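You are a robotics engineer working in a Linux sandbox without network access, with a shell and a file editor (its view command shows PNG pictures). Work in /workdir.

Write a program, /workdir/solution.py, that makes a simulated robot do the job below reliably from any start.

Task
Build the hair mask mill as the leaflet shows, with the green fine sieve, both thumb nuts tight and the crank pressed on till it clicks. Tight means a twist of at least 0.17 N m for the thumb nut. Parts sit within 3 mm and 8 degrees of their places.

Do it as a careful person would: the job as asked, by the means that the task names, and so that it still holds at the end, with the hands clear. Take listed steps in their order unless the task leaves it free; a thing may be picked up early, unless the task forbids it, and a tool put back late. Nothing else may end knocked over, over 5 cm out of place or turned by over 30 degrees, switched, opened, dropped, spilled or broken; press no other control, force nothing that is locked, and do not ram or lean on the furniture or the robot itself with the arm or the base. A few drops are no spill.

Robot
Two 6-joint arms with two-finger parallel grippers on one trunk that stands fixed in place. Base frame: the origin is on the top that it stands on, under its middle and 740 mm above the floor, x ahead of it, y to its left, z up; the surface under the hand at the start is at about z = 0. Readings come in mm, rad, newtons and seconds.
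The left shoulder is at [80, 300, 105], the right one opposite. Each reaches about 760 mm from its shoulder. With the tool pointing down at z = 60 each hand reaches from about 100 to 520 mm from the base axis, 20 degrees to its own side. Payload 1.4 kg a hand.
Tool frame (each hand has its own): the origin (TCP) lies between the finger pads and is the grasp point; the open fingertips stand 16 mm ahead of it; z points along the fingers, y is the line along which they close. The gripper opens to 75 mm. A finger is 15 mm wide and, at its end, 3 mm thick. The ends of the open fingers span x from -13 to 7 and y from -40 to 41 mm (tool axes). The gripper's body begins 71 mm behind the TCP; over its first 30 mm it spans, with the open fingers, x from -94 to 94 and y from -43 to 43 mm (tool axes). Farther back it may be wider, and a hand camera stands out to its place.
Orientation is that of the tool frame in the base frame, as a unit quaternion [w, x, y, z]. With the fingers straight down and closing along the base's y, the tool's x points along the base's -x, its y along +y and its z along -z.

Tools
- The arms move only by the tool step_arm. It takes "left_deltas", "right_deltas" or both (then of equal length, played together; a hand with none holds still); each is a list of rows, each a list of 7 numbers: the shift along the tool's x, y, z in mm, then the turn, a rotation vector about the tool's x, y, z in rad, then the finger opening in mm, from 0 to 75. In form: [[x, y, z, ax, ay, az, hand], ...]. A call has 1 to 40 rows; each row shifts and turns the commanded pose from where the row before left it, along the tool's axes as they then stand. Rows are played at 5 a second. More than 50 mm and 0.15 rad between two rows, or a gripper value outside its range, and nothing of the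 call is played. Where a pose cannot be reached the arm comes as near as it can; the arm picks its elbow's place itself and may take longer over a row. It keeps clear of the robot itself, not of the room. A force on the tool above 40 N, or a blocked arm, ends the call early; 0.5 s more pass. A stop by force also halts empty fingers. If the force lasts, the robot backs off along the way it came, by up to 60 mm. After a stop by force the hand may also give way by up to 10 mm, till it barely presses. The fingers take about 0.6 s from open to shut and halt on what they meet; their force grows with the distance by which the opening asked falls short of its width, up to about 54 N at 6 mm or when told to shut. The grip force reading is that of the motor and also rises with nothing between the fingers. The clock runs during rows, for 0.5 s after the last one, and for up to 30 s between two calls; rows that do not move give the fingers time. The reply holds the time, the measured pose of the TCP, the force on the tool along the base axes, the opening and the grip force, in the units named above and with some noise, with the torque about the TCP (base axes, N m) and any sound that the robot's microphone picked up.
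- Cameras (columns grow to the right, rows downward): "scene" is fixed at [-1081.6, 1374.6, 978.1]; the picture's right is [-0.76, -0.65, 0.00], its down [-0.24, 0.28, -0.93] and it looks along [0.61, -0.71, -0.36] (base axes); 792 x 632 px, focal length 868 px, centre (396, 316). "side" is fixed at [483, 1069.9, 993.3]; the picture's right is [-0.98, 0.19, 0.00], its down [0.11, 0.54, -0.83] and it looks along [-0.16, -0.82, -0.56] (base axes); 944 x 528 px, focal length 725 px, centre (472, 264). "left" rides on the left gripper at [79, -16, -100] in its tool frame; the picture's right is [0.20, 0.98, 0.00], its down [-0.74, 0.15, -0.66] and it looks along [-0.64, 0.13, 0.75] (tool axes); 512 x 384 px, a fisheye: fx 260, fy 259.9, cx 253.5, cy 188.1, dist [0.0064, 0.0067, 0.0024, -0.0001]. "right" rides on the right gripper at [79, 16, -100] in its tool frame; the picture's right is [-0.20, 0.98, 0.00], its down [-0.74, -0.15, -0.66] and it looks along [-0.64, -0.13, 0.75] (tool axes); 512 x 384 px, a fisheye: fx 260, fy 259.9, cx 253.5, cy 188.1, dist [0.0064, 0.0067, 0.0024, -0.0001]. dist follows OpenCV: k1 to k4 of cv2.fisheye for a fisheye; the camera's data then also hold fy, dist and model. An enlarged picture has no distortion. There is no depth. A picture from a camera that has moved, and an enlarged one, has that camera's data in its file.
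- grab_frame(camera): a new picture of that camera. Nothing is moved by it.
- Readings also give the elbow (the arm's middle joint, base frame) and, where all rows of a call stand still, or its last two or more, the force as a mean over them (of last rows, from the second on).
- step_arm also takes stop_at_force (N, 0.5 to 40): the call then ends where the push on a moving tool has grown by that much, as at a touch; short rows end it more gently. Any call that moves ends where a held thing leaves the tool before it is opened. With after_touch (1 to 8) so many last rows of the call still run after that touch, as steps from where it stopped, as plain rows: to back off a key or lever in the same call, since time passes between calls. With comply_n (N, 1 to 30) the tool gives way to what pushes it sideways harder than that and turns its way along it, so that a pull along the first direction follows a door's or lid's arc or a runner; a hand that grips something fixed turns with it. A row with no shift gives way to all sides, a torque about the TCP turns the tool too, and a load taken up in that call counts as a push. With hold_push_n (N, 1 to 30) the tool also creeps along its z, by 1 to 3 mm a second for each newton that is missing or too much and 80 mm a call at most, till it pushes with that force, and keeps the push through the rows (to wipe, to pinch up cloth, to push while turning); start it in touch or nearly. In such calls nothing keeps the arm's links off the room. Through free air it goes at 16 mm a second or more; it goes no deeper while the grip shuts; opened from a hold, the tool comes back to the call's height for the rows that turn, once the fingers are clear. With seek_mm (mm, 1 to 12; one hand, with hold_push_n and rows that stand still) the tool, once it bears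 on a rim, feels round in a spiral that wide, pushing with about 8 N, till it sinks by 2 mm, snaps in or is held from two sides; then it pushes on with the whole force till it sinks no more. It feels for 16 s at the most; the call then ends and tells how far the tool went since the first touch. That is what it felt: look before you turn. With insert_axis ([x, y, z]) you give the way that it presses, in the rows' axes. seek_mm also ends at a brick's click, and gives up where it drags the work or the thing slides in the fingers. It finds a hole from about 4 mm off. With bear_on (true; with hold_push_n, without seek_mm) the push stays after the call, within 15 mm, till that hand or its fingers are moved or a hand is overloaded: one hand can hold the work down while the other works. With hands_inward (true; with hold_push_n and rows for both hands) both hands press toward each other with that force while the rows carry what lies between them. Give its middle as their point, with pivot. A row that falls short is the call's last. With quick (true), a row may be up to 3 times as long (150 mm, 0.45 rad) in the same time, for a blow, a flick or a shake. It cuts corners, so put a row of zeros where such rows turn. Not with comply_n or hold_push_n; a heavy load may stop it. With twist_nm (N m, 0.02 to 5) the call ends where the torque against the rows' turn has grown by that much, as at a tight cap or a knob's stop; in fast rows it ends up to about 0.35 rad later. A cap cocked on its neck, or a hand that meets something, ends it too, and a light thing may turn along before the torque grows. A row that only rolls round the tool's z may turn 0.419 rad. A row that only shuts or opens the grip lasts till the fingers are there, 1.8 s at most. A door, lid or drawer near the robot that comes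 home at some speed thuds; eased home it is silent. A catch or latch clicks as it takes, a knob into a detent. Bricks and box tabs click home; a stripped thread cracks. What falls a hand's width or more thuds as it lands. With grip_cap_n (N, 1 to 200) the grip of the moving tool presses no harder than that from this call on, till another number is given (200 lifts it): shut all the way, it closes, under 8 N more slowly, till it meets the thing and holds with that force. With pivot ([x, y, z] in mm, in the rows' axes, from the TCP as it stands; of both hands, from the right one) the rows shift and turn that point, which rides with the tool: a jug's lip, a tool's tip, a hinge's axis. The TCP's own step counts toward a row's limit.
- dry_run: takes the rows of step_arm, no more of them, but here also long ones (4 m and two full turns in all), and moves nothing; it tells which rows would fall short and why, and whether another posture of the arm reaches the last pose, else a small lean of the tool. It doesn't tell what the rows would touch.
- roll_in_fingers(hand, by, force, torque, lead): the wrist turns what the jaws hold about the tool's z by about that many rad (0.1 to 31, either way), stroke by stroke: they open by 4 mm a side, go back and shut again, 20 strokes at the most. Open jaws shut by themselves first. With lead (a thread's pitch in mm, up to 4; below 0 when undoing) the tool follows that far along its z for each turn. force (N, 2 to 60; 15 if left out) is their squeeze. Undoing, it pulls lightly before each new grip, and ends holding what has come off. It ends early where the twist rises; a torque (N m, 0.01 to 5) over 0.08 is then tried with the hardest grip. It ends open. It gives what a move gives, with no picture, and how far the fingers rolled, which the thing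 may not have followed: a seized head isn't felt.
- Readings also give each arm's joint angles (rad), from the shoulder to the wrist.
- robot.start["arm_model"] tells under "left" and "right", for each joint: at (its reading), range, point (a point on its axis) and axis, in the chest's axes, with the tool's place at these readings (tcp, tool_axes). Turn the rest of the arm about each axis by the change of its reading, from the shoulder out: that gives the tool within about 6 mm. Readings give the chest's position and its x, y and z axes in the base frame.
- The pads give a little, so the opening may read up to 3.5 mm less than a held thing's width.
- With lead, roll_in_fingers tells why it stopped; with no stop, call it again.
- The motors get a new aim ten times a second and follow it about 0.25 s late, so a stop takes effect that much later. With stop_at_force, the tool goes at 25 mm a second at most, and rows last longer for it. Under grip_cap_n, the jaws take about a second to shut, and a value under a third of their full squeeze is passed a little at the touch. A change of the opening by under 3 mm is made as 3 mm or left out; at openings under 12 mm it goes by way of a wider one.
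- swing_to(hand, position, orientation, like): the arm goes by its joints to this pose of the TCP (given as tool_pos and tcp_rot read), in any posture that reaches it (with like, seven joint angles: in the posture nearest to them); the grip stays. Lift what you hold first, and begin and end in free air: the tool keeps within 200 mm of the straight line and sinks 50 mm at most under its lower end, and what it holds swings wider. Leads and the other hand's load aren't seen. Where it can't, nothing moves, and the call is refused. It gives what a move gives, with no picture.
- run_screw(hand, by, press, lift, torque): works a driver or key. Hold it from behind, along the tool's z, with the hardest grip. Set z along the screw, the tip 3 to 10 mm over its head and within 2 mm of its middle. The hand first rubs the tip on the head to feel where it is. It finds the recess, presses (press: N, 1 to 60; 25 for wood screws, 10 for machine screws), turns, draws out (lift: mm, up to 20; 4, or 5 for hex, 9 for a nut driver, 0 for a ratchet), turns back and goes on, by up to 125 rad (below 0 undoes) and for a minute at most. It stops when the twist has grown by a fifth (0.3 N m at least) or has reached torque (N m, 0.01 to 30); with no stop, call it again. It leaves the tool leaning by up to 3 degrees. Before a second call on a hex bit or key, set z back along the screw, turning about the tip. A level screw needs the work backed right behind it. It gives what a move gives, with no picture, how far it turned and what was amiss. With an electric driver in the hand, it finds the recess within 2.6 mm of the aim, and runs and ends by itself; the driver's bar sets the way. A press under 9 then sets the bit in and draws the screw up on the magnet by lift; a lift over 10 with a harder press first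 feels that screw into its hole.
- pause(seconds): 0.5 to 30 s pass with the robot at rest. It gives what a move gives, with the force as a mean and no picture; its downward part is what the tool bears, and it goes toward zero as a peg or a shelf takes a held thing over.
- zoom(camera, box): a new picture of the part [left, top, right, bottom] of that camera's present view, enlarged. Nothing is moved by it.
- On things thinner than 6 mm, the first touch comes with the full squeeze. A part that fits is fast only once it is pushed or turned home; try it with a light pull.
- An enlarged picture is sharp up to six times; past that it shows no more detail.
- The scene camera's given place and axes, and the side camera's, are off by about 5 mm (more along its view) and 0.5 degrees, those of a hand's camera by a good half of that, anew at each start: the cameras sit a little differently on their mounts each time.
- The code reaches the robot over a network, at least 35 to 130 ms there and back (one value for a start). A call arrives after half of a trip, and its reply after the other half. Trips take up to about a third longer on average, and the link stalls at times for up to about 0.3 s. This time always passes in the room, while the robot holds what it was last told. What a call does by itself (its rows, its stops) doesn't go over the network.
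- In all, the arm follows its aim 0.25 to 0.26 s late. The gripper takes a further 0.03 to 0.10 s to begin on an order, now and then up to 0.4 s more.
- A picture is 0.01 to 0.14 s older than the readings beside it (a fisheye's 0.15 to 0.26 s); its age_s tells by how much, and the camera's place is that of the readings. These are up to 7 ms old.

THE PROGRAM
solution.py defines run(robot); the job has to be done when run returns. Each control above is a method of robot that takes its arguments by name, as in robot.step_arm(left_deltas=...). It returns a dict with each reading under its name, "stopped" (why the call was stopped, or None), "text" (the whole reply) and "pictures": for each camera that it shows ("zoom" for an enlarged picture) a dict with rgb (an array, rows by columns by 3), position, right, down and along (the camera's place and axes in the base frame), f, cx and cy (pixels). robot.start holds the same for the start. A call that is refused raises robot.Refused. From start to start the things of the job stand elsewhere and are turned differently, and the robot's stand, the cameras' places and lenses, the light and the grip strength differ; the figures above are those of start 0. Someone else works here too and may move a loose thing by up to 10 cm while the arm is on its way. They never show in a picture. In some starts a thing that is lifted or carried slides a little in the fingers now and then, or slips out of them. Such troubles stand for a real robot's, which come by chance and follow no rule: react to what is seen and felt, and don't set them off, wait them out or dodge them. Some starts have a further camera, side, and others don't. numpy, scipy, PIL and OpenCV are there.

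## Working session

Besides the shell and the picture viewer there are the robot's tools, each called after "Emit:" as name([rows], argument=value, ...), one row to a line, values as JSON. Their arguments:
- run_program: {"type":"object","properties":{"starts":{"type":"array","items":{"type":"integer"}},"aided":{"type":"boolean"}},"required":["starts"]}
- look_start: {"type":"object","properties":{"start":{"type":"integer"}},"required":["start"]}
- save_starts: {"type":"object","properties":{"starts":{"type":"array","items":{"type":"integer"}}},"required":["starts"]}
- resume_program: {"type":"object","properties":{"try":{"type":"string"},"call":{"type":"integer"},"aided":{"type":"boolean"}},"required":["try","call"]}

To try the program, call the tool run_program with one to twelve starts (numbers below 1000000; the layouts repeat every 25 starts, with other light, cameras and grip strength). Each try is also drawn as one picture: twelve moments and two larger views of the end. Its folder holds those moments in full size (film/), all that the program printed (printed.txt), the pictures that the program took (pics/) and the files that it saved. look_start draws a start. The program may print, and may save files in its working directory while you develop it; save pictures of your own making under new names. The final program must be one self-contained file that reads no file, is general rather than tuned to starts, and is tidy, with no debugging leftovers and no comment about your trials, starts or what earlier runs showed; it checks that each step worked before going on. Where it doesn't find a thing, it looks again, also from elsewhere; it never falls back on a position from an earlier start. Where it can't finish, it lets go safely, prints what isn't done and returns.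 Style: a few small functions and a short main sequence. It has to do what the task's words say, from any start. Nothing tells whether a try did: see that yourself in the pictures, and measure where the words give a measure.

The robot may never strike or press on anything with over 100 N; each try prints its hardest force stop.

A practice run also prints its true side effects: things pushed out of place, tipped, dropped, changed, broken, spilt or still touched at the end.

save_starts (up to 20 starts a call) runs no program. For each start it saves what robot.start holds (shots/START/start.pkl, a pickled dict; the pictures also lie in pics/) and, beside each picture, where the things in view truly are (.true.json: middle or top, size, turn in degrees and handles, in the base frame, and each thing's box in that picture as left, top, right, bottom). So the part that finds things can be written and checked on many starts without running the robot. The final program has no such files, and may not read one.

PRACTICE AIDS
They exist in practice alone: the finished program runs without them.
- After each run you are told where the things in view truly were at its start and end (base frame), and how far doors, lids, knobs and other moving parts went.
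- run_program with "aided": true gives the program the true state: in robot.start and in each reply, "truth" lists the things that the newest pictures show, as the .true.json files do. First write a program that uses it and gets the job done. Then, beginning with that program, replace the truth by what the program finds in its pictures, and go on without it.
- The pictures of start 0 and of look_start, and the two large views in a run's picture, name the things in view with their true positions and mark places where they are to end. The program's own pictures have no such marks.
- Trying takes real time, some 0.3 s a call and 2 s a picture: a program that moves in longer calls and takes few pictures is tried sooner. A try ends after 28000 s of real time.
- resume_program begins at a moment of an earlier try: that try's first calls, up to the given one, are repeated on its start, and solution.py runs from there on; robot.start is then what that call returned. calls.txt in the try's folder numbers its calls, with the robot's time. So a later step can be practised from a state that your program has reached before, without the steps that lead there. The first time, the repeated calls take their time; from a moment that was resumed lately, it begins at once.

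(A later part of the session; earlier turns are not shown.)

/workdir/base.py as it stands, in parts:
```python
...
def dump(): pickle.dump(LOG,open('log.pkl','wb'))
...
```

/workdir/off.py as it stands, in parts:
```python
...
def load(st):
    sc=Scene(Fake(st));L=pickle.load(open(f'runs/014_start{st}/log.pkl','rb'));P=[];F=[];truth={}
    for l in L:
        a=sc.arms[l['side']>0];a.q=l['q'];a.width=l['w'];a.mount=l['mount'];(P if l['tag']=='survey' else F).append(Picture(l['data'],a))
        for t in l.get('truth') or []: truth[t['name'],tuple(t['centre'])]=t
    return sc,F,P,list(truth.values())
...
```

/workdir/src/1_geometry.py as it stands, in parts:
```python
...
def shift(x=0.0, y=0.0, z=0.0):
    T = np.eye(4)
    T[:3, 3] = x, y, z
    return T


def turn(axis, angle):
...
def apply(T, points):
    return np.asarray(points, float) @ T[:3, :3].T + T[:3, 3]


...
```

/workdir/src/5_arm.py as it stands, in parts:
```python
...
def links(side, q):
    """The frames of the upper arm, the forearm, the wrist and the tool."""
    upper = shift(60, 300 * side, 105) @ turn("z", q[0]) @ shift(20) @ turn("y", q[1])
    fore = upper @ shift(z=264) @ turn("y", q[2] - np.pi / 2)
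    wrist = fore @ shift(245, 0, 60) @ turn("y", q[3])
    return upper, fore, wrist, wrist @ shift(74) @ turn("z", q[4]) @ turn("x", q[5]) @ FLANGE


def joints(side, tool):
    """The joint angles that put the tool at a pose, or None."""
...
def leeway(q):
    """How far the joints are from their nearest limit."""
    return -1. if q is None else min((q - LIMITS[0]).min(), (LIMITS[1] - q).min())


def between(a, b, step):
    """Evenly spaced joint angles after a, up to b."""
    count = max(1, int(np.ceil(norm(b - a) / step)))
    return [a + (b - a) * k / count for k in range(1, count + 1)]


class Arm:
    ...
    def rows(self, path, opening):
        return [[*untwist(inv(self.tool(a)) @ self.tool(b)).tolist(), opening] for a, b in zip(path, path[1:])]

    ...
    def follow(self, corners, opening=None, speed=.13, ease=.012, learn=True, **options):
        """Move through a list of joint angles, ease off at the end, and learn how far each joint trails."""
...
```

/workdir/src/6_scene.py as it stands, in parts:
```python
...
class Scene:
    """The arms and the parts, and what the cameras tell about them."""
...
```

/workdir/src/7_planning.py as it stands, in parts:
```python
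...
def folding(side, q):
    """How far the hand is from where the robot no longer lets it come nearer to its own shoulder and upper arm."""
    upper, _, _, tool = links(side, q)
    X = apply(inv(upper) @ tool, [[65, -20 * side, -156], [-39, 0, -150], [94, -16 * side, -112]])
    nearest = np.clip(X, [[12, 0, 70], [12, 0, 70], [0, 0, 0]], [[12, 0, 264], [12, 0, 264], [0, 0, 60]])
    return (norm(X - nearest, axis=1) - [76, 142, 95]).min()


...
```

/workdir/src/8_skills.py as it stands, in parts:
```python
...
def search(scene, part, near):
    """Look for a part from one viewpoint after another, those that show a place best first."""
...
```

```bash
cd /workdir && awk '$1>=195 && $1<=250' runs/027_start100/log.txt | cut -c1-260 | grep -v -E 'route'
```

```text
 195     !! step_arm ['head pan, tilt: [-0.41, 1.087]'] ['head pan, tilt']
 195   follow right [ 0.29 -0.03  1.88  1.06  0.18 -0.43] err [-0.1 -0.3 -0.2  0.2  0.   0. ] F [5.4, 0.7, 3.7]
 195   rel paddle [ 0.7 -2.4  1.3  0.3 -0.  -0.1] true [332.0, -205.0, 116.0] y28.0 t1
 195   rel paddle [ 0.7 -2.4  1.3  0.3 -0.  -0.1] true [332.0, -205.0, 116.0] y28.0 t1
 196     !! step_arm ['head pan, tilt: [-0.41, 1.087]'] ['head pan, tilt']
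 197     !! step_arm ['head pan, tilt: [-0.41, 1.087]'] ['head pan, tilt']
 197   grip 34 -> 33.9 0.0
 198     !! step_arm ['head pan, tilt: [-0.41, 1.087]'] ['head pan, tilt']
 198   follow right [ 0.29 -0.01  1.6   1.32  0.18 -0.43] err [ 0.   0.1  0.4 -0.4 -0.  -0. ] F [-6.9, -2.0, -5.2]
 200    obs stand True [0.61] 472 move [-0.1 -0.5  0.3] [-0.1 -0.1 -0.4] 0.2s
 200    obs paddle True [0.43, 0.47] 416 move [-0.2  0.2 -0.6] [ 0.  -0.1  1.3] 0.5s
 200   SEATED True
 200   rel paddle [ 0.3 -0.1  0.1  0.  -0.1  1.4] true [331.0, -206.0, 116.0] y28.0 t0
 200 MOUNT bridge bar t=318 cpu=45
 200  plan bridge bar right z[-0.07 -0.25 -0.97] y[-0.96  0.27 -0.  ] at [ 433. -258.   -0.] c0.7 -> right z[-0.    0.26 -0.96] y[ 1.    0.01 -0.  ] at [ 331. -203.  120.] c2.8 0.3s
 202  PICK bridge bar true [432.0, -259.0, 5.0] y-106.0 t0
 204     !! step_arm ['head pan, tilt: [-0.41, 1.087]'] ['head pan, tilt']
 204   follow right [ 0.29  0.71  1.28  1.35 -0.21 -0.92] err [ 0.3 -0.2 -1.2  1.6 -0.  -0. ] F [-3.7, -1.5, 0.8]
 206   obs bridge bar True [0.86] 604 move [-0.2 -0.6 -2.3] [-0.1  0.   0.2] 0.1s
 207     !! step_arm ['head pan, tilt: [-0.41, 1.087]'] ['head pan, tilt']
 207   follow right [ 0.29  0.72  1.33  1.3  -0.21 -0.92] err [ 0.3 -0.2  0.  -0.2  0.   0.3] F [-0.3, 1.0, 2.4]
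 209   obs bridge bar True [0.81] 598 move [-0.7 -0.4 -0.8] [-0.2  0.  -0. ] 0.1s
 210     !! step_arm ['head pan, tilt: [-0.41, 1.087]'] ['head pan, tilt']
 210   follow right [ 0.29  0.72  1.35  1.28 -0.21 -0.92] err [ 0.1 -0.3  0.4 -0.2  0.1  0.1] F [-0.1, 0.9, 2.9]
 210   settle 0.99 -> 0.99 in 0
 211     !! step_arm ['head pan, tilt: [-0.41, 1.087]'] ['head pan, tilt']
 212     !! step_arm ['head pan, tilt: [-0.41, 1.087]'] ['head pan, tilt']
 212   grip 0 -> 23.5 30.7
 213     !! step_arm ['head pan, tilt: [-0.41, 1.087]', 'stopped in row 5 (right hand): the held thing left the tool; the commanded pose is now the measured one'] ['head pan, tilt', 'stopped in row 5 (right hand)']
 214     !! swing_to ['head pan, tilt: [-0.41, 1.087]'] ['head pan, tilt']
 214    TROUBLE in send the right arm was stopped: stopped in row 5 (right hand): the held thing left the tool; the commanded pose is now the measured one
 214  >> Trying again: the right arm was stopped: stopped in row 5 (right hand): the held thing left the tool; the commanded pose is now the measured one.
 214  RECOVER bridge bar true [429.0, -259.0, 5.0] y-104.0 t0
 215     !! step_arm ['head pan, tilt: [-0.41, 1.087]'] ['head pan, tilt']
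 216     !! step_arm ['head pan, tilt: [-0.41, 1.087]'] ['head pan, tilt']
 216   grip 42 -> 42.0 0.0
 217     !! step_arm ['head pan, tilt: [-0.41, 1.087]'] ['head pan, tilt']
 217   follow right [ 0.29  0.68  1.2   1.47 -0.21 -0.92] err [-0.   0.7  0.5 -0.3  0.1 -0.1] F [0.1, 0.2, -4.0]
 217  SEARCH bridge bar 
 219     !! step_arm ['head pan, tilt: [-0.41, 1.087]'] ['head pan, tilt']
 220     !! step_arm ['head pan, tilt: [-0.41, 1.087]'] ['head pan, tilt']
 220   follow right [-0.14 -0.06  1.73  1.24  0.58  1.93] err [-0.2 -0.4 -0.   0.2 -0.2 -0.2] F [5.5, -1.0, 4.3]
 223     !! step_arm ['head pan, tilt: [-0.41, 1.087]'] ['head pan, tilt']
 224     !! step_arm ['head pan, tilt: [-0.41, 1.087]'] ['head pan, tilt']
 224   follow right [ 0.38 -0.18  1.92  1.39 -0.81 -1.7 ] err [-0.2  0.6 -0.1  0.2  0.6  0.2] F [1.8, 0.1, 2.7]
 225    obs bridge bar True [0.68] 300 move [-0.  -0.1  0.8] [ 0.1  0.1 -0.5] 0.1s
 225    obs bridge bar True [0.72] 304 move [ 0.8 -0.1 -0.5] [-0.1 -0.  -0.6] 0.1s
 225   find bridge bar True [ 431. -258.   -0.] true [429.0, -259.0, 5.0] y-104.0 t0 0.3s
 225  plan bridge bar right z[-0.06 -0.25 -0.97] y[-0.97  0.23 -0.  ] at [ 431. -258.   -0.] c0.4 -> right z[-0.    0.26 -0.96] y[ 1.    0.01 -0.  ] at [ 331. -203.  120.] c2.8 0.3s
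 227  PICK bridge bar true [429.0, -259.0, 5.0] y-104.0 t0
 229     !! step_arm ['head pan, tilt: [-0.41, 1.087]'] ['head pan, tilt']
 229   follow right [ 0.3   0.68  1.33  1.33 -0.22 -0.96] err [ 0.  -0.4 -1.  -0.   0.3  0.1] F [-4.3, -0.4, 1.0]
 231   obs bridge bar True [0.89] 606 move [ 0.1 -1.  -1.9] [-0.1 -0.  -0.2] 0.1s
 232     !! step_arm ['head pan, tilt: [-0.41, 1.087]'] ['head pan, tilt']
 232   follow right [ 0.3   0.69  1.38  1.27 -0.22 -0.96] err [ 0.   0.  -0.3  0.2 -0.  -0.2] F [-0.3, 1.0, 3.6]
 234   obs bridge bar True [0.83, 0.83] 598 move [-0.5 -0.2 -0.7] [-0.1  0.   0.1] 0.4s
 235     !! step_arm ['head pan, tilt: [-0.41, 1.087]'] ['head pan, tilt']
 235   follow right [ 0.3   0.69  1.39  1.25 -0.22 -0.96] err [ 0.1 -0.1 -0.   0.1  0.1 -0.1] F [0.1, 0.9, 2.8]
 235   settle 1.18 -> 1.18 in 0
 236     !! step_arm ['head pan, tilt: [-0.41, 1.087]'] ['head pan, tilt']
 237     !! step_arm ['head pan, tilt: [-0.41, 1.087]'] ['head pan, tilt']
 237   grip 0 -> 23.5 32.5
 238     !! step_arm ['head pan, tilt: [-0.41, 1.087]'] ['head pan, tilt']
 238   follow right [ 0.3   0.67  1.35  1.32 -0.22 -0.96] err [-0.1  1.1 -0.1  0.2  0.1 -0. ] F [0.2, 0.0, -4.1]
 240   obs bridge bar True [0.82] 460 move [-0.   0.7 -0.2] [-0.5  0.8 -0.2] 0.1s
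 240  FIT_ON bridge bar true [427.0, -259.0, 18.0] y-104.0 t1
 242     !! step_arm ['head pan, tilt: [-0.41, 1.087]'] ['head pan, tilt']
 242   follow right [0.03 0.03 1.62 1.51 0.26 1.66] err [-0.1  0.   0.3  1.  -0.3 -0.3] F [-0.5, 1.6, 2.4]
 244   obs bridge bar True [0.81] 464 move [ 0.  0. -0.] [-0.2  0.2 -0.1] 0.1s
 244   obs stand True [0.62] 184 move [ 1.1 -0.  -0.7] [0.2 0.  0.1] 0.1s
 244   obs cup False [0.0] 1 move [0. 0. 0.] [0. 0. 0.] 0.0s
 244   obs hopper True [0.71] 306 move [-0.2  0.4  0.3] [0.1 0.1 0. ] 0.1s
 244   obs fine sieve True [0.64] 136 move [ 0. -0. -0.] [ 0.  -0.  -0.1] 0.1s
 244   obs paddle True [0.4] 172 move [-0.4  0.2 -0.3] [-0.1 -0.   0. ] 0.1s
 245     !! step_arm ['head pan, tilt: [-0.41, 1.087]'] ['head pan, tilt']
 245   follow right [0.03 0.04 1.65 1.49 0.25 1.66] err [ 0.   0.   0.2 -0.1 -0.4 -0. ] F [0.2, -1.5, 2.8]
 245   THREAD bridge bar true [331.0, -204.0, 162.0] y90.0 t2
 247    obs bridge bar True [0.82] 470 move [-0. -0.  0.] [-0.1  0.2 -0. ] 0.1s
 247    obs stand True [0.6] 300 move [-1.3  0.   0.2] [-0.2  0.   0. ] 0.1s
 247    obs cup False [0.0] 1 move [0. 0. 0.] [0. 0. 0.] 0.0s
 247    obs hopper True [0.7] 220 move [ 0.4 -0.6  0.2] [-0.1 -0.   0.1] 0.1s
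 247    obs fine sieve True [0.61] 112 move [ 0.2 -0.1 -0.1] [ 0. -0.  0.] 0.1s
 247    obs paddle False [0.2] 50 move [0. 0. 0.] [0. 0. 0.] 0.1s
 248       !! step_arm ['head pan, tilt: [-0.41, 1.087]'] ['head pan, tilt']
 249       !! step_arm ['head pan, tilt: [-0.41, 1.087]'] ['head pan, tilt']
 250       !! step_arm ['head pan, tilt: [-0.41, 1.087]'] ['head pan, tilt']
 250    settle 2.00 -> 0.39 in 3
```

```bash
cd /workdir && grep -E 'plan |TROUBLE|!!' runs/027_start112/log.txt | cut -c1-250 | awk '$1>130' | head -70; grep -l head shots/*/start.pkl | head; ls runs/027_start100/pics | head -5
```

```text
 185  plan hopper right z[ 0.33 -0.1  -0.94] y[0.28 0.96 0.  ] at [ 343. -196.   -0.] c0.3 -> right z[-0.    0.34 -0.94] y[-1.   -0.01 -0.  ] at [277.  49.  74.] c0.5 0.1s
 224  plan fine sieve left z[ 0.03 -0.17 -0.98] y[ 0.99  0.16 -0.  ] at [123. -75.   0.] c0.1 -> left z[ 0.13 -0.12 -0.98] y[0.7  0.72 0.  ] at [277.  48.  77.] c0.1 0.7s
 258  plan paddle left z[ 0.17 -0.01 -0.98] y[0.04 1.   0.  ] at [ 103. -176.    0.] c0.6 -> left z[ 0.13 -0.12 -0.98] y[0.7  0.71 0.  ] at [277.  49.  80.] c0.3 1.2s
 259  !! dry_run ["left hand would fall short: row 29, 30 (row 29: the arm would meet the robot's body; short by 29.0 mm and 0.035 rad; no clear posture reaches the last pose from here)"] []
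 260  plan paddle left z[-0.15 -0.48 -0.87] y[ 0.95 -0.3  -0.  ] at [ 103. -176.    0.] c0.6 -> left z[ 0.44 -0.24 -0.87] y[0.49 0.87 0.  ] at [277.  49.  80.] c0.8 1.2s
 261  !! dry_run ["left hand would fall short: row 30, 31, 32, 33, 34, 35, 36 (row 30: the arm would meet the robot's body; short by 14.0 mm and 0.035 rad; no clear posture reaches the last pose from here)"] []
 262  plan paddle left z[-0.33 -0.07 -0.94] y[ 0.22 -0.98 -0.  ] at [ 103. -176.    0.] c0.7 -> left z[ 0.01 -0.34 -0.94] y[1.   0.01 0.  ] at [277.  49.  80.] c0.8 1.2s
 263  !! dry_run ["left hand would fall short: row 28, 29, 30, 31, 32, 33, 34, 35 (row 28: the arm would meet the robot's body; short by 23.0 mm and 0.017 rad; no clear posture reaches the last pose from here)"] []
 264  plan paddle left z[ 0.12 -0.13 -0.98] y[0.73 0.68 0.  ] at [ 103. -176.    0.] c1.1 -> left z[ 0.   -0.17 -0.99] y[1.   0.01 0.  ] at [277.  49.  80.] c0.6 1.2s
 265  !! dry_run ["left hand would fall short: row 27, 28, 29 (row 27: the arm would meet the robot's body; short by 6.0 mm and 0.0 rad; no clear posture reaches the last pose from here)"] []
 266  plan paddle left z[-0.23 -0.12 -0.97] y[-0.46  0.89  0.  ] at [ 103. -176.    0.] c0.7 -> left z[ 0.18  0.19 -0.97] y[ 0.71 -0.7   0.  ] at [277.  49.  80.] c2.2 1.2s
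 267  !! dry_run ["left hand would fall short: row 33, 34, 35, 36 (row 33: the arm would meet the robot's body; short by 14.0 mm and 0.035 rad; no clear posture reaches the last pose from here; it does with the tool tur"] []
 268  plan paddle left z[ 0.  0. -1.] y[-0.3  -0.95 -0.  ] at [ 103. -176.    0.] c1.9 -> left z[ 0.  0. -1.] y[-0.01  1.    0.  ] at [277.  49.  80.] c1.0 1.3s
 269  !! dry_run ["left hand would fall short: row 28, 29, 30, 31, 32, 33, 34, 35, 36 (row 28: the arm would meet the robot's body; short by 6.0 mm and 0.0 rad; no clear posture reaches the last pose from here)"] []
 270  plan paddle left z[-0.13 -0.12 -0.98] y[ 0.68 -0.73 -0.  ] at [ 103. -176.    0.] c3.2 -> left z[ 0.09 -0.15 -0.98] y[0.86 0.51 0.  ] at [277.  49.  80.] c0.4 1.3s
 271  !! dry_run ['left hand would fall short: row 26, 27, 28, 29, 30, 31, 32, 33, 34 (row 26: the arm would meet the other arm; short by 7.0 mm and 0.0 rad; no clear posture reaches the last pose from here)'] []
 272  plan paddle left z[ 0.54 -0.34 -0.77] y[0.53 0.85 0.  ] at [ 103. -176.    0.] c2.6 -> left z[ 0.17 -0.62 -0.77] y[0.96 0.27 0.  ] at [277.  49.  80.] c1.4 1.2s
 273  !! dry_run ["left hand would fall short: row 28, 29, 30, 31, 32, 33, 34, 35, 36 (row 28: the arm would meet the robot's body; short by 6.0 mm and 0.0 rad; no clear posture reaches the last pose from here)"] []
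 274  plan paddle left z[ 0.04 -0.17 -0.98] y[0.98 0.22 0.  ] at [ 103. -176.    0.] c3.6 -> left z[ 0.18  0.   -0.98] y[-0.01  1.    0.  ] at [277.  49.  80.] c0.4 1.3s
 275  !! dry_run ["left hand would fall short: row 27, 28, 29 (row 27: the arm would meet the robot's body; short by 11.0 mm and 0.017 rad; no clear posture reaches the last pose from here)"] []
 276  plan paddle right z[-0.25  0.08 -0.97] y[0.3  0.95 0.  ] at [ 103. -176.    0.] c2.3 -> right z[ 0.26  0.   -0.97] y[ 0.01 -1.   -0.  ] at [277.  49.  80.] c2.5 1.2s
 279  !! dry_run ["right hand would fall short: row 26, 27, 28, 29 (row 26: the arm would meet the robot's body; short by 10.0 mm and 0.0 rad; another posture of the arm reaches the last pose)"] []
 280  plan paddle left z[-0.47 -0.44 -0.77] y[ 0.68 -0.73 -0.  ] at [ 103. -176.    0.] c6.1 -> left z[ 0.33 -0.55 -0.77] y[0.86 0.51 0.  ] at [277.  49.  80.] c1.3 1.3s
 281  !! dry_run ["left hand would fall short: row 32, 33, 34, 35 (row 32: the arm would meet the robot's body; short by 12.0 mm and 0.035 rad; no clear posture reaches the last pose from here)"] []
 282  plan paddle left z[ 0.15  0.08 -0.98] y[-0.46  0.89  0.  ] at [ 103. -176.    0.] c7.5 -> left z[ 0.17 -0.04 -0.98] y[0.25 0.97 0.  ] at [277.  49.  80.] c0.3 1.3s
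 283  !! dry_run ["left hand would fall short: row 30, 33 (row 30: the arm would meet the robot's body; short by 13.0 mm and 0.035 rad; no clear posture reaches the last pose from here)"] []
 284  plan paddle left z[ 0.14 -0.63 -0.77] y[0.98 0.22 0.  ] at [ 103. -176.    0.] c6.7 -> left z[ 0.64  0.01 -0.76] y[-0.01  1.    0.  ] at [277.  49.  80.] c1.4 1.4s
 285  !! dry_run ["left hand would fall short: row 28, 29 (row 28: the arm would meet the robot's body; short by 16.0 mm and 0.0 rad; no clear posture reaches the last pose from here)"] []
 286  plan paddle right z[ 0.  0. -1.] y[-0.73 -0.68 -0.  ] at [ 103. -176.    0.] c2.1 -> right z[ 0.  0. -1.] y[-1.  0.  0.] at [ 315. -140.    0.] c0.1 1.5s
 287  !! dry_run ["right hand would fall short: row 27, 28, 29, 30 (row 27: the arm would meet the robot's body; short by 17.0 mm and 0.0 rad; no clear posture reaches the last pose from here; it does with the tool turn"] []
 288  plan paddle right z[-0.25 -0.06 -0.97] y[-0.22  0.98  0.  ] at [ 103. -176.    0.] c2.1 -> right z[-0.   -0.26 -0.97] y[-1.  0.  0.] at [ 315. -175.    0.] c0.2 1.6s
 289  !! dry_run ["right hand would fall short: row 29 (row 29: the arm would meet the robot's body; short by 4.0 mm and 0.0 rad; another posture of the arm reaches the last pose)"] []
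 290  plan paddle left z[ 0.64 -0.03 -0.77] y[0.04 1.   0.  ] at [ 103. -176.    0.] c8.4 -> left z[ 0.46 -0.45 -0.77] y[0.7  0.71 0.  ] at [277.  49.  80.] c1.3 1.4s
 291  !! dry_run ['left hand would fall short: row 26, 27, 28, 29, 32 (row 26: the arm would meet the other arm; short by 5.0 mm and 0.0 rad; no clear posture reaches the last pose from here)'] []
 292  plan paddle right z[ 0.43 -0.13 -0.89] y[-0.3  -0.95 -0.  ] at [ 103. -176.    0.] c3.6 -> right z[-0.   -0.45 -0.89] y[-1.  0.  0.] at [ 315. -175.    0.] c0.5 1.6s
 293  !! dry_run ["right hand would fall short: row 27, 28, 29, 30, 31, 32, 33, 34, 35 (row 27: the arm would meet the robot's body; short by 11.0 mm and 0.0 rad; no clear posture reaches the last pose from here)"] []
 294  plan paddle left z[-0.26  0.01 -0.97] y[0.04 1.   0.  ] at [ 103. -176.    0.] c10.0 -> left z[ 0.25  0.07 -0.97] y[ 0.27 -0.96 -0.  ] at [277.  49.  80.] c1.1 1.3s
 295  !! dry_run ["left hand would fall short: row 28, 29, 30, 31, 32, 33, 34, 35 (row 28: the arm would meet the robot's body; short by 25.0 mm and 0.052 rad; no clear posture reaches the last pose from here)"] []
 296  plan paddle left z[-0.63 -0.14 -0.77] y[ 0.22 -0.98 -0.  ] at [ 103. -176.    0.] c11.1 -> left z[ 0.01 -0.64 -0.77] y[1.   0.01 0.  ] at [277.  49.  80.] c1.5 1.7s
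 297  !! dry_run ["left hand would fall short: row 30, 31, 32, 33, 34, 35, 36 (row 30: the arm would meet the robot's body; short by 13.0 mm and 0.035 rad; no clear posture reaches the last pose from here)"] []
 298  plan paddle right z[ 0.15  0.08 -0.98] y[-0.46  0.89  0.  ] at [ 103. -176.    0.] c8.6 -> right z[-0.04  0.17 -0.98] y[-0.96 -0.27 -0.  ] at [277.  49.  80.] c4.0 1.6s
 302     !! step_arm ['the right forearm leant on something, up to 23 N', 'stopped in row 9 (right hand): the arm was blocked; the commanded pose is now the measured one'] ['the right forearm leant on something, up to 23 N', 'stops so far', 'stopped 
 303     !! swing_to ['the right forearm leant on something, up to 5 N'] ['the right forearm leant on something, up to 5 N', 'stops so far']
 303    TROUBLE in send the right arm was stopped: stopped in row 9 (right hand): the arm was blocked; the commanded pose is now the measured one
 306  plan paddle right z[-0.33  0.1  -0.94] y[-0.3  -0.95 -0.  ] at [ 103. -176.    0.] c11.8 -> right z[ 0.34  0.   -0.94] y[-0.01  1.    0.  ] at [277.  49.  80.] c0.9 1.7s
 307  !! dry_run ["right hand would fall short: row 28, 29, 30, 31, 32, 33 (row 28: the arm would meet the robot's body; short by 22.0 mm and 0.0 rad; another posture of the arm reaches the last pose)"] []
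 308  plan paddle left z[ 0.43 -0.13 -0.89] y[-0.3  -0.95 -0.  ] at [ 103. -176.    0.] c5.7 -> left z[ 0.45 -0.   -0.89] y[-0. -1.  0.] at [ 315. -175.    0.] c1.1 1.9s
 311  !! dry_run ["left hand would fall short: row 28, 29, 30, 31, 32, 33, 34, 35 (row 28: the arm would meet the robot's body; short by 28.0 mm and 0.017 rad; no clear posture reaches the last pose from here)"] []
 312  plan paddle left z[-0.05 -0.17 -0.98] y[ 0.95 -0.3  -0.  ] at [ 103. -176.    0.] c12.7 -> left z[ 0.15 -0.08 -0.98] y[0.49 0.87 0.  ] at [277.  49.  80.] c0.3 1.3s
 313  !! dry_run ['left hand would fall short: row 29, 30, 31, 32, 33, 34, 35, 36 (row 29: the arm would meet the other arm; short by 17.0 mm and 0.017 rad; no clear posture reaches the last pose from here)'] []
 314  plan paddle left z[ 0.  0. -1.] y[ 0.22 -0.98 -0.  ] at [ 103. -176.    0.] c12.7 -> left z[ 0.  0. -1.] y[-0.51  0.86 -0.  ] at [277.  49.  80.] c0.9 1.3s
 315  !! dry_run ["left hand would fall short: row 28, 29, 30, 31, 32, 33, 34, 35 (row 28: the arm would meet the robot's body; short by 15.0 mm and 0.017 rad; no clear posture reaches the last pose from here)"] []
 316  plan paddle right z[ 0.17 -0.01 -0.98] y[0.04 1.   0.  ] at [ 103. -176.    0.] c11.3 -> right z[ 0.05  0.17 -0.98] y[-0.97  0.25 -0.  ] at [277.  49.  80.] c2.8 1.3s
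 317  !! dry_run ["right hand would fall short: row 28, 29, 30 (row 28: the arm would meet the robot's body; short by 17.0 mm and 0.0 rad; another posture of the arm reaches the last pose)"] []
 318  plan paddle right z[ 0.29 -0.18 -0.94] y[0.53 0.85 0.  ] at [ 103. -176.    0.] c14.5 -> right z[ 0.24  0.25 -0.94] y[-0.71  0.7  -0.  ] at [277.  49.  80.] c1.2 1.4s
 319  !! dry_run ["right hand would fall short: row 27, 28, 29, 30, 31, 32, 33 (row 27: the arm would meet the robot's body; short by 5.0 mm and 0.0 rad; no clear posture reaches the last pose from here; it does with th"] []
 320  plan paddle right z[-0.4  -0.21 -0.89] y[-0.46  0.89  0.  ] at [ 103. -176.    0.] c10.3 -> right z[-0.12 -0.44 -0.89] y[-0.97  0.26  0.  ] at [ 280. -210.    0.] c0.5 2.0s
 343  plan paddle right z[ 0.33 -0.09 -0.94] y[0.26 0.97 0.  ] at [ 277. -210.    0.] c0.3 -> right z[ 0.33  0.09 -0.94] y[-0.27  0.96  0.  ] at [277.  50.  80.] c0.7 1.3s
 381  plan bridge bar left z[-0.37  0.27 -0.89] y[ 0.6  0.8 -0. ] at [220. 232.  -0.] c3.5 -> left z[-0.39 -0.23 -0.89] y[-0.5   0.87  0.  ] at [210. 245.   0.] c0.5 0.4s
 407  plan bridge bar left z[ 0.15  0.09 -0.98] y[-0.5   0.87  0.  ] at [207. 242.   0.] c0.5 -> left z[ 0.   -0.17 -0.98] y[1.   0.01 0.  ] at [278.  48. 120.] c0.5 0.3s
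 489  plan thumb nut left z[ 0.17  0.2  -0.97] y[ 0.76 -0.65  0.  ] at [424.  59.  -0.] c0.9 -> left z[-0.12 -0.23 -0.97] y[-0.87  0.49 -0.  ] at [279. -10. 130.] c1.0 1.5s
 524  plan thumb nut left z[ 0.05 -0.17 -0.98] y[ 0.96  0.29 -0.  ] at [117.  35.  -0.] c0.1 -> left z[ 0.18  0.   -0.98] y[-0.01  1.   -0.  ] at [277. 109. 130.] c1.1 0.8s
 558  plan spacer ring right z[ 0.43 -0.26 -0.87] y[0.51 0.86 0.  ] at [ 304. -343.   -0.] c0.6 -> right z[ 0.5   0.01 -0.87] y[-0.01  1.    0.  ] at [277.  49. 130.] c1.1 0.7s
 595  plan crank left z[-0.08 -0.43 -0.9 ] y[-0.98  0.19  0.  ] at [366. 213.  10.] c2.4 -> left z[ 0.   -0.72 -0.69] y[ 1.  0. -0.] at [389. 175.   3.] c0.3 0.9s
 637  plan crank left z[ 0.17  0.   -0.98] y[-0.01  1.    0.  ] at [387. 175.   0.] c0.1 -> left z[ 0.   -0.17 -0.98] y[1. 0. 0.] at [278.  50. 139.] c1.8 0.1s
 683     !! step_arm ['heard: snap'] ['heard', 'stops so far']
shots/19/start.pkl
shots/25/start.pkl
000_left.json
000_left.png
000_right.json
000_right.png
000_scene.json
```

```bash
cd /workdir && cat > /tmp/v.py <<'E'
import cv2,numpy as np,glob,pickle
ims=[]
for f in ('runs/027_start112/pics/000_scene.png','runs/027_start100/pics/000_scene.png','shots/19/pics/000_scene.png','shots/25/pics/000_scene.png'):
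    im=cv2.imread(f);print(f,im.shape);ims.append(cv2.resize(im,(792,632)))
cv2.imwrite('pics/a.png',np.vstack([np.hstack(ims[:2]),np.hstack(ims[2:])]))
for s in range(28):
    d=pickle.load(open(f'shots/{s}/start.pkl','rb'));print(s,list(d['pictures']),[k for k in d if 'head' in k],d['chest position'],d['left_tool_pos'])
E
./r /tmp/v.py; ls runs/027_start100/pics | head -8
```

```text
runs/027_start112/pics/000_scene.png (632, 792, 3)
runs/027_start100/pics/000_scene.png (632, 792, 3)
shots/19/pics/000_scene.png (632, 792, 3)
shots/25/pics/000_scene.png (632, 792, 3)
0 ['scene', 'right', 'left', 'side'] [] [0.1, -0.1, 104.9] [397.5, 293.4, 114.5]
1 ['scene', 'right', 'left', 'side'] [] [0.1, 0.0, 104.9] [398.6, 293.4, 118.8]
2 ['scene', 'right', 'left', 'side'] [] [-0.0, 0.1, 104.9] [397.3, 293.0, 104.5]
3 ['scene', 'right', 'left', 'side'] [] [0.0, -0.0, 105.0] [397.4, 294.5, 116.2]
4 ['scene', 'right', 'left', 'side'] [] [0.0, 0.1, 105.2] [398.0, 292.9, 112.9]
5 ['scene', 'right', 'left', 'side'] [] [-0.1, -0.1, 105.1] [398.1, 293.1, 113.7]
6 ['scene', 'right', 'left', 'side'] [] [0.1, 0.1, 105.1] [397.9, 293.1, 112.5]
7 ['scene', 'right', 'left', 'side'] [] [0.1, -0.1, 104.9] [397.7, 293.4, 112.2]
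8 ['scene', 'right', 'left', 'side'] [] [-0.2, -0.0, 104.8] [397.9, 293.2, 113.2]
9 ['scene', 'right', 'left', 'side'] [] [-0.1, -0.1, 104.9] [397.6, 293.0, 106.5]
10 ['scene', 'right', 'left', 'side'] [] [0.2, -0.1, 105.0] [397.4, 293.3, 113.0]
11 ['scene', 'right', 'left', 'side'] [] [0.1, 0.0, 104.9] [397.7, 294.2, 112.0]
12 ['scene', 'right', 'left', 'side'] [] [-0.0, 0.1, 104.9] [397.8, 293.6, 115.9]
13 ['scene', 'right', 'left', 'side'] [] [0.0, 0.1, 105.0] [398.7, 293.2, 112.5]
14 ['scene', 'right', 'left', 'side'] [] [-0.2, 0.1, 105.0] [398.0, 292.9, 128.4]
15 ['scene', 'right', 'left', 'side'] [] [0.2, 0.2, 105.0] [397.0, 293.6, 106.1]
16 ['scene', 'right', 'left', 'side'] [] [0.0, -0.2, 105.1] [398.2, 293.9, 112.0]
17 ['scene', 'right', 'left', 'side'] [] [-0.1, 0.0, 105.1] [398.0, 293.3, 118.4]
18 ['scene', 'right', 'left', 'side'] [] [0.1, -0.2, 105.0] [398.2, 292.5, 115.0]
19 ['scene', 'right', 'left', 'side'] ['head pan, tilt'] [-0.1, -0.1, 105.1] [398.8, 293.2, 113.0]
20 ['scene', 'right', 'left', 'side'] [] [-0.3, -0.1, 104.9] [397.6, 293.8, 113.6]
21 ['scene', 'right', 'left', 'side'] [] [-0.0, 0.1, 105.0] [398.8, 292.9, 113.0]
22 ['scene', 'right', 'left', 'side'] [] [-0.1, -0.2, 104.9] [398.0, 293.2, 128.8]
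23 ['scene', 'right', 'left', 'side'] [] [-0.0, -0.1, 105.1] [397.6, 293.1, 113.5]
24 ['scene', 'right', 'left', 'side'] [] [0.1, 0.1, 104.9] [398.2, 293.0, 113.0]
25 ['scene', 'right', 'left', 'side'] ['head pan, tilt'] [0.2, 0.1, 105.1] [397.7, 293.4, 116.9]
26 ['scene', 'right', 'left', 'side'] [] [0.0, -0.1, 105.1] [398.6, 293.2, 118.8]
27 ['scene', 'right', 'left', 'side'] [] [0.2, 0.2, 104.9] [397.4, 293.2, 104.7]
000_left.json
000_left.png
000_right.json
000_right.png
000_scene.json
000_scene.png
000_side.json
000_side.png
```

View /workdir/pics/a.png

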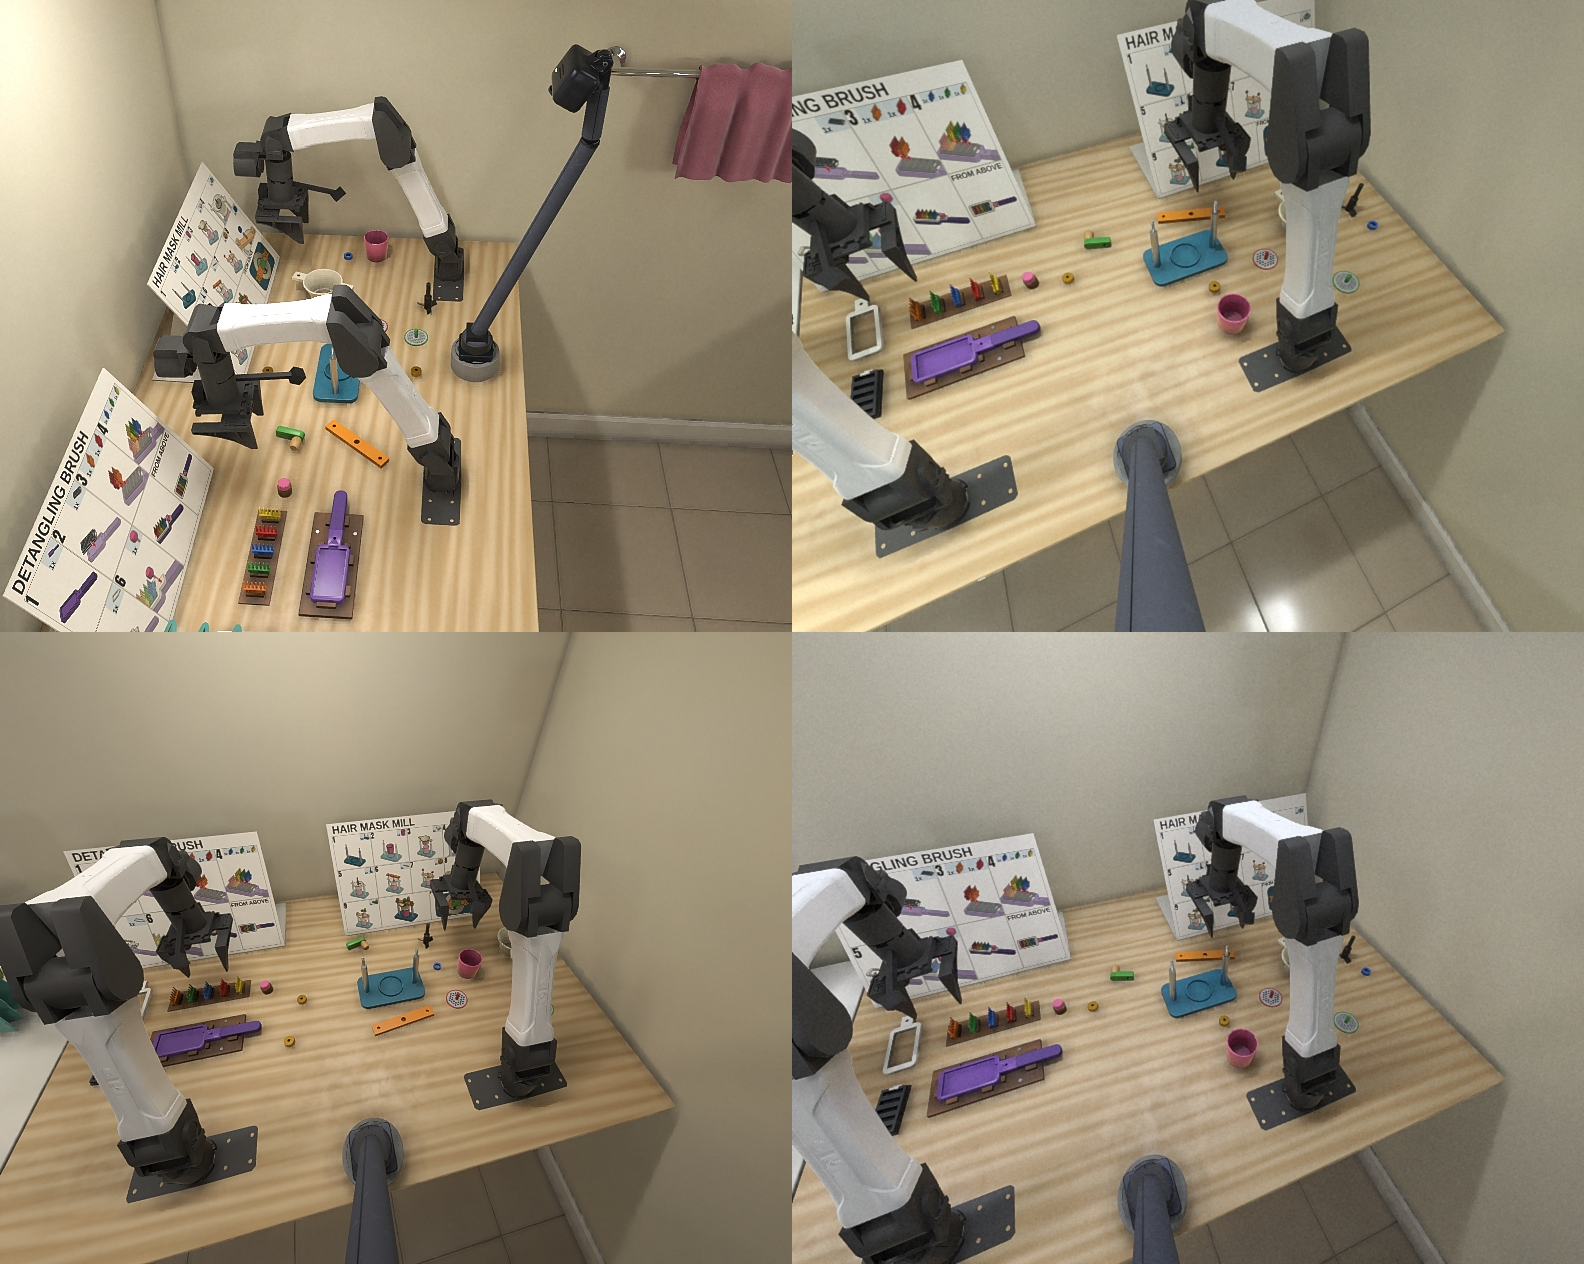

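```bash
cd /workdir && cp solution.py bak/stub.py && cat > solution.py <<'E'
import sys;sys.path.insert(0,'/workdir')
import rig,time,pickle
import numpy as np
m=rig.m
def run(robot):
    sc=m.Scene(robot);a=sc.arms[0]
    for x in sc.arms: x.follow([x.q-.35*m.SHOULDER,m.PARKED])
    rng=np.random.default_rng(int(robot.start['right_tool_pos'][0]*10+robot.start['right_tool_pos'][2]*100));out=[];t=time.time()
    while len(out)<1100:
        p=np.r_[rng.uniform(0,150),rng.uniform(-520,280),rng.uniform(10,50) if rng.random()<.6 else rng.uniform(50,160)]
        G=m.shift(*p)@m.turn('z',rng.uniform(-np.pi,np.pi))@m.turn('y',np.pi-rng.uniform(-.5,.75))
        az=rng.uniform(-1.3,1.3);el=rng.uniform(0,1.3) if rng.random()<.6 else 0
        d=np.array([np.cos(az)*np.cos(el),np.sin(az)*np.cos(el),np.sin(el)])
        qs=[m.joints(-1,m.shift(*d*s)@G) for s in np.arange(130,-1,-5)]
        ok=[m.leeway(q)>.03 for q in qs]
        if not any(ok[:8]): continue
        i=ok.index(True);j=i+(ok[i:]+[False]).index(False);qs=qs[i:j]
        if len(qs)<14 or m.folding(-1,qs[0])<0: continue
        via=np.r_[qs[0][0],m.PARKED[1:4],qs[0][4:]]
        path=[a.aim]+m.between(a.aim,via,m.norm(via-a.aim)/5.5)+m.between(via,qs[0],m.norm(via-qs[0])/6.5);k=len(path)-1
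        path+=qs[1:]
        try: r=robot.dry_run(right_deltas=a.rows(path,rng.choice([30.,45.,75.])if 0 else 40.));out.append((path,k,r['text']))
        except robot.Refused as e: out.append((path,k,'REFUSED '+str(e)))
    print('dry',time.time()-t);pickle.dump(out,open('dry.pkl','wb'))
E
```

```text
(no output)
```

Emit:
run_program(starts=[9,22])

```text
start 9: the program ran to its end; ended at 105 s after 1104 calls; force stops 0; side effects: none; picture: runs/028_start9/film.png
truly, at the start (base frame, mm): catch cup middle [119.0, 0.0, 29.0], turned 74.0 degrees; mill hopper middle [251.0, -305.0, 23.0], turned -11.0 degrees; fine sieve middle [228.0, 107.0, 13.0], turned -73.0 degrees; mill paddle middle [409.0, -427.0, 36.0], turned 124.0 degrees; bridge bar middle [364.0, -27.0, 5.0], turned -101.0 degrees; spacer ring middle [312.0, -172.0, 5.0], turned -144.0 degrees; thumb nut middle [67.0, -142.0, 7.0], turned -130.0 degrees; thumb nut middle [193.0, 180.0, 7.0], turned -153.0 degrees; crank middle [304.0, 162.0, 10.0], turned 98.0 degrees; yellow comb row middle [311.0, 311.0, 21.0], turned -90.0 degrees; red comb row middle [311.0, 347.0, 21.0], turned -90.0 degrees; thumb screw middle [296.0, 248.0, 16.0], turned -90.0 degrees; blue comb row middle [311.0, 383.0, 21.0], turned -90.0 degrees; green comb row middle [311.0, 419.0, 21.0], turned -90.0 degrees; leaflet middle [534.0, 418.0, 133.0], turned -90.0 degrees; leaflet middle [505.0, -139.0, 133.0], turned -90.0 degrees
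truly, at the end (base frame, mm): catch cup middle [119.0, 0.0, 29.0], turned 74.0 degrees; mill hopper middle [251.0, -305.0, 23.0], turned -11.0 degrees; fine sieve middle [228.0, 107.0, 13.0], turned -73.0 degrees; mill paddle middle [409.0, -427.0, 36.0], turned 124.0 degrees; bridge bar middle [364.0, -27.0, 5.0], turned -101.0 degrees; spacer ring middle [312.0, -172.0, 5.0], turned -144.0 degrees; thumb nut middle [67.0, -142.0, 7.0], turned -130.0 degrees; thumb nut middle [193.0, 180.0, 7.0], turned -153.0 degrees; crank middle [304.0, 162.0, 10.0], turned 98.0 degrees; thumb screw middle [296.0, 248.0, 16.0], turned -90.0 degrees; brush back middle [191.0, 362.0, 16.0], turned -90.0 degrees; yellow comb row middle [311.0, 311.0, 21.0], turned -90.0 degrees; red comb row middle [311.0, 347.0, 21.0], turned -90.0 degrees; blue comb row middle [311.0, 383.0, 21.0], turned -90.0 degrees; green comb row middle [311.0, 419.0, 21.0], turned -90.0 degrees; coarse sieve middle [166.0, -202.0, 13.0], turned -90.0 degrees
dry 331.6814742088318

start 22: the program ran to its end; ended at 72 s after 1104 calls; force stops 0; side effects: none; picture: runs/028_start22/film.png
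truly, at the start (base frame, mm): catch cup middle [215.0, -436.0, 29.0], turned 176.0 degrees; mill hopper middle [291.0, -298.0, 23.0], turned -15.0 degrees; fine sieve middle [55.0, -477.0, 13.0], turned 107.0 degrees; mill paddle middle [80.0, -174.0, 36.0], turned 162.0 degrees; bridge bar middle [338.0, 66.0, 5.0], turned 147.0 degrees; spacer ring middle [382.0, -408.0, 5.0], turned -160.0 degrees; thumb nut middle [327.0, -61.0, 7.0], turned 177.0 degrees; thumb nut middle [216.0, 41.0, 7.0], turned -21.0 degrees; crank middle [105.0, 43.0, 10.0], turned 103.0 degrees; red comb row middle [311.0, 297.0, 21.0], turned -90.0 degrees; yellow comb row middle [311.0, 261.0, 21.0], turned -90.0 degrees; blue comb row middle [311.0, 333.0, 21.0], turned -90.0 degrees; leaflet middle [533.0, -222.0, 133.0], turned -90.0 degrees; leaflet middle [533.0, 368.0, 133.0], turned -90.0 degrees; green comb row middle [311.0, 369.0, 21.0], turned -90.0 degrees; thumb screw middle [296.0, 198.0, 16.0], turned -90.0 degrees
truly, at the end (base frame, mm): catch cup middle [215.0, -436.0, 29.0], turned 176.0 degrees; mill hopper middle [291.0, -298.0, 23.0], turned -15.0 degrees; fine sieve middle [55.0, -477.0, 13.0], turned 107.0 degrees; mill paddle middle [80.0, -174.0, 36.0], turned 162.0 degrees; bridge bar middle [338.0, 66.0, 5.0], turned 147.0 degrees; spacer ring middle [382.0, -408.0, 5.0], turned -160.0 degrees; thumb nut middle [327.0, -61.0, 7.0], turned 177.0 degrees; thumb nut middle [216.0, 41.0, 7.0], turned -21.0 degrees; crank middle [105.0, 43.0, 10.0], turned 103.0 degrees; brush back middle [191.0, 312.0, 16.0], turned -90.0 degrees; red comb row middle [311.0, 297.0, 21.0], turned -90.0 degrees; blue comb row middle [311.0, 333.0, 21.0], turned -90.0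 degrees; yellow comb row middle [311.0, 261.0, 21.0], turned -90.0 degrees; green comb row middle [311.0, 369.0, 21.0], turned -90.0 degrees; thumb screw middle [296.0, 198.0, 16.0], turned -90.0 degrees; coarse sieve middle [166.0, -252.0, 13.0], turned -90.0 degrees
dry 324.04995584487915
```

```bash
cd /workdir && cp bak/stub.py solution.py && cat > g1.py <<'E'
import pickle,re,collections,rig
from rig import *
def load():
    B=[];Fq=[];C=collections.Counter()
    for s in (9,22):
        for path,k,t in pickle.load(open(f'runs/028_start{s}/dry.pkl','rb')):
            g=re.search(r'\(row (\d+): ([^;]*); short by ([\d.]+)',t)
            if not g: C['free' if 'every' in t else t[:40]]+=1;Fq+=path[k::4]+[path[-1]] if 'every' in t else [];continue
            n=int(g[1]);C[g[2],n>k]+=1
            if n>k and 'meet' in g[2]:
                f=1-min(float(g[3])/5,1);B.append((path[n-1]+(path[n]-path[n-1])*f,g[2],float(g[3])));Fq+=path[k:n-1:4]
    return B,Fq,C
if __name__=='__main__':
    B,Fq,C=load();print(C,len(Fq),np.percentile([b[2] for b in B],[5,25,50,75,95]))
    im=np.full((1000,1000,3),255,np.uint8)
    for q,why,sh in B:
        T=m.links(-1,q)[3];f=m.folding(-1,q)
        col=(0,160,0) if f<6 else (0,0,255) if 'body' in why else (255,0,0)
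        def px(p): return (int(450-p[1]*1.0),int(330-p[0]*1.0))
        def pz(p): return (int(450-p[1]*1.0),int(950-p[2]*1.0))
        P=m.apply(T,[[0,0,0],[94,16,-112],[-92,0,-80]])
        cv2.circle(im,px(P[1]),2,col,-1);cv2.circle(im,pz(P[1]),2,col,-1)
    for y in (-300,0,300): cv2.circle(im,px([60*(y!=0),y]),5,(0,0,0),1)
    cv2.line(im,(0,330),(1000,330),(0,0,0));cv2.imwrite('pics/a.png',im)
    print(collections.Counter((b[1],m.folding(-1,b[0])<6) for b in B))
E
./r g1.py
```

```text
Counter({("the arm would meet the robot's body", True): 1037, 'free': 1007, ("the arm would meet the robot's body", False): 120, ('the arm would meet the other arm', True): 23, ('the arm would meet the other arm', False): 13}) 11809 [3. 4. 5. 7. 8.]
Counter({("the arm would meet the robot's body", np.False_): 664, ("the arm would meet the robot's body", np.True_): 373, ('the arm would meet the other arm', np.False_): 23})
```

View /workdir/pics/a.png

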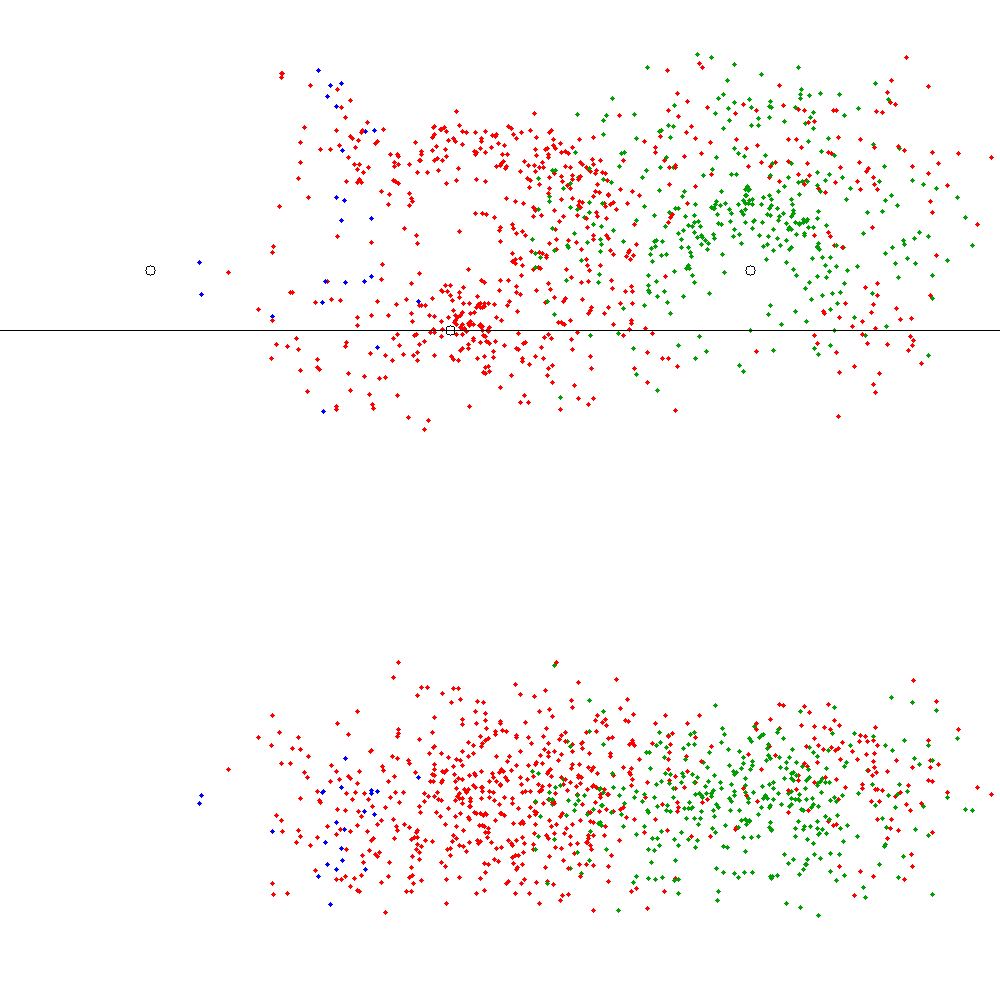

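```bash
cd /workdir && cat > g2.py <<'E'
from g1 import *
B,Fq,C=load()
Fq=Fq+[b[0] for b in B]
H=np.r_[m.BODY_BALLS[:,:3],m.box([0],(-20,20),(15,-10,-35)),m.box((-60,-30,0),(-35,35),[-60])]
W=m.LINK_BALLS[2][:,:3];Fo=m.LINK_BALLS[1][:,:3]
P=[]
for q in Fq:
    u,f,w,t=m.links(-1,q);P.append(np.r_[m.apply(t,H),m.apply(w,W)])
P=np.concatenate(P)
ims=[]
for z0 in range(0,400,40):
    S=P[(P[:,2]>z0)&(P[:,2]<z0+40)]
    im=np.full((330,900,3),255,np.uint8)
    u=(330-S[:,1]).astype(int);v=(220-S[:,0]).astype(int);ok=(u>=0)&(u<900)&(v>=0)&(v<330)
    im[v[ok],u[ok]]=0
    for y in (-300,0,300): cv2.circle(im,(330-y,220-60*(y!=0)),4,(0,0,255),-1)
    cv2.line(im,(0,220),(900,220),(0,0,255));cv2.putText(im,str(z0),(5,20),0,.7,(255,0,0),2);ims.append(im)
cv2.imwrite('pics/a.png',np.vstack([np.hstack(ims[i:i+2]) for i in range(0,8,2)]))
E
./r g2.py
```

```text
(no output)
```

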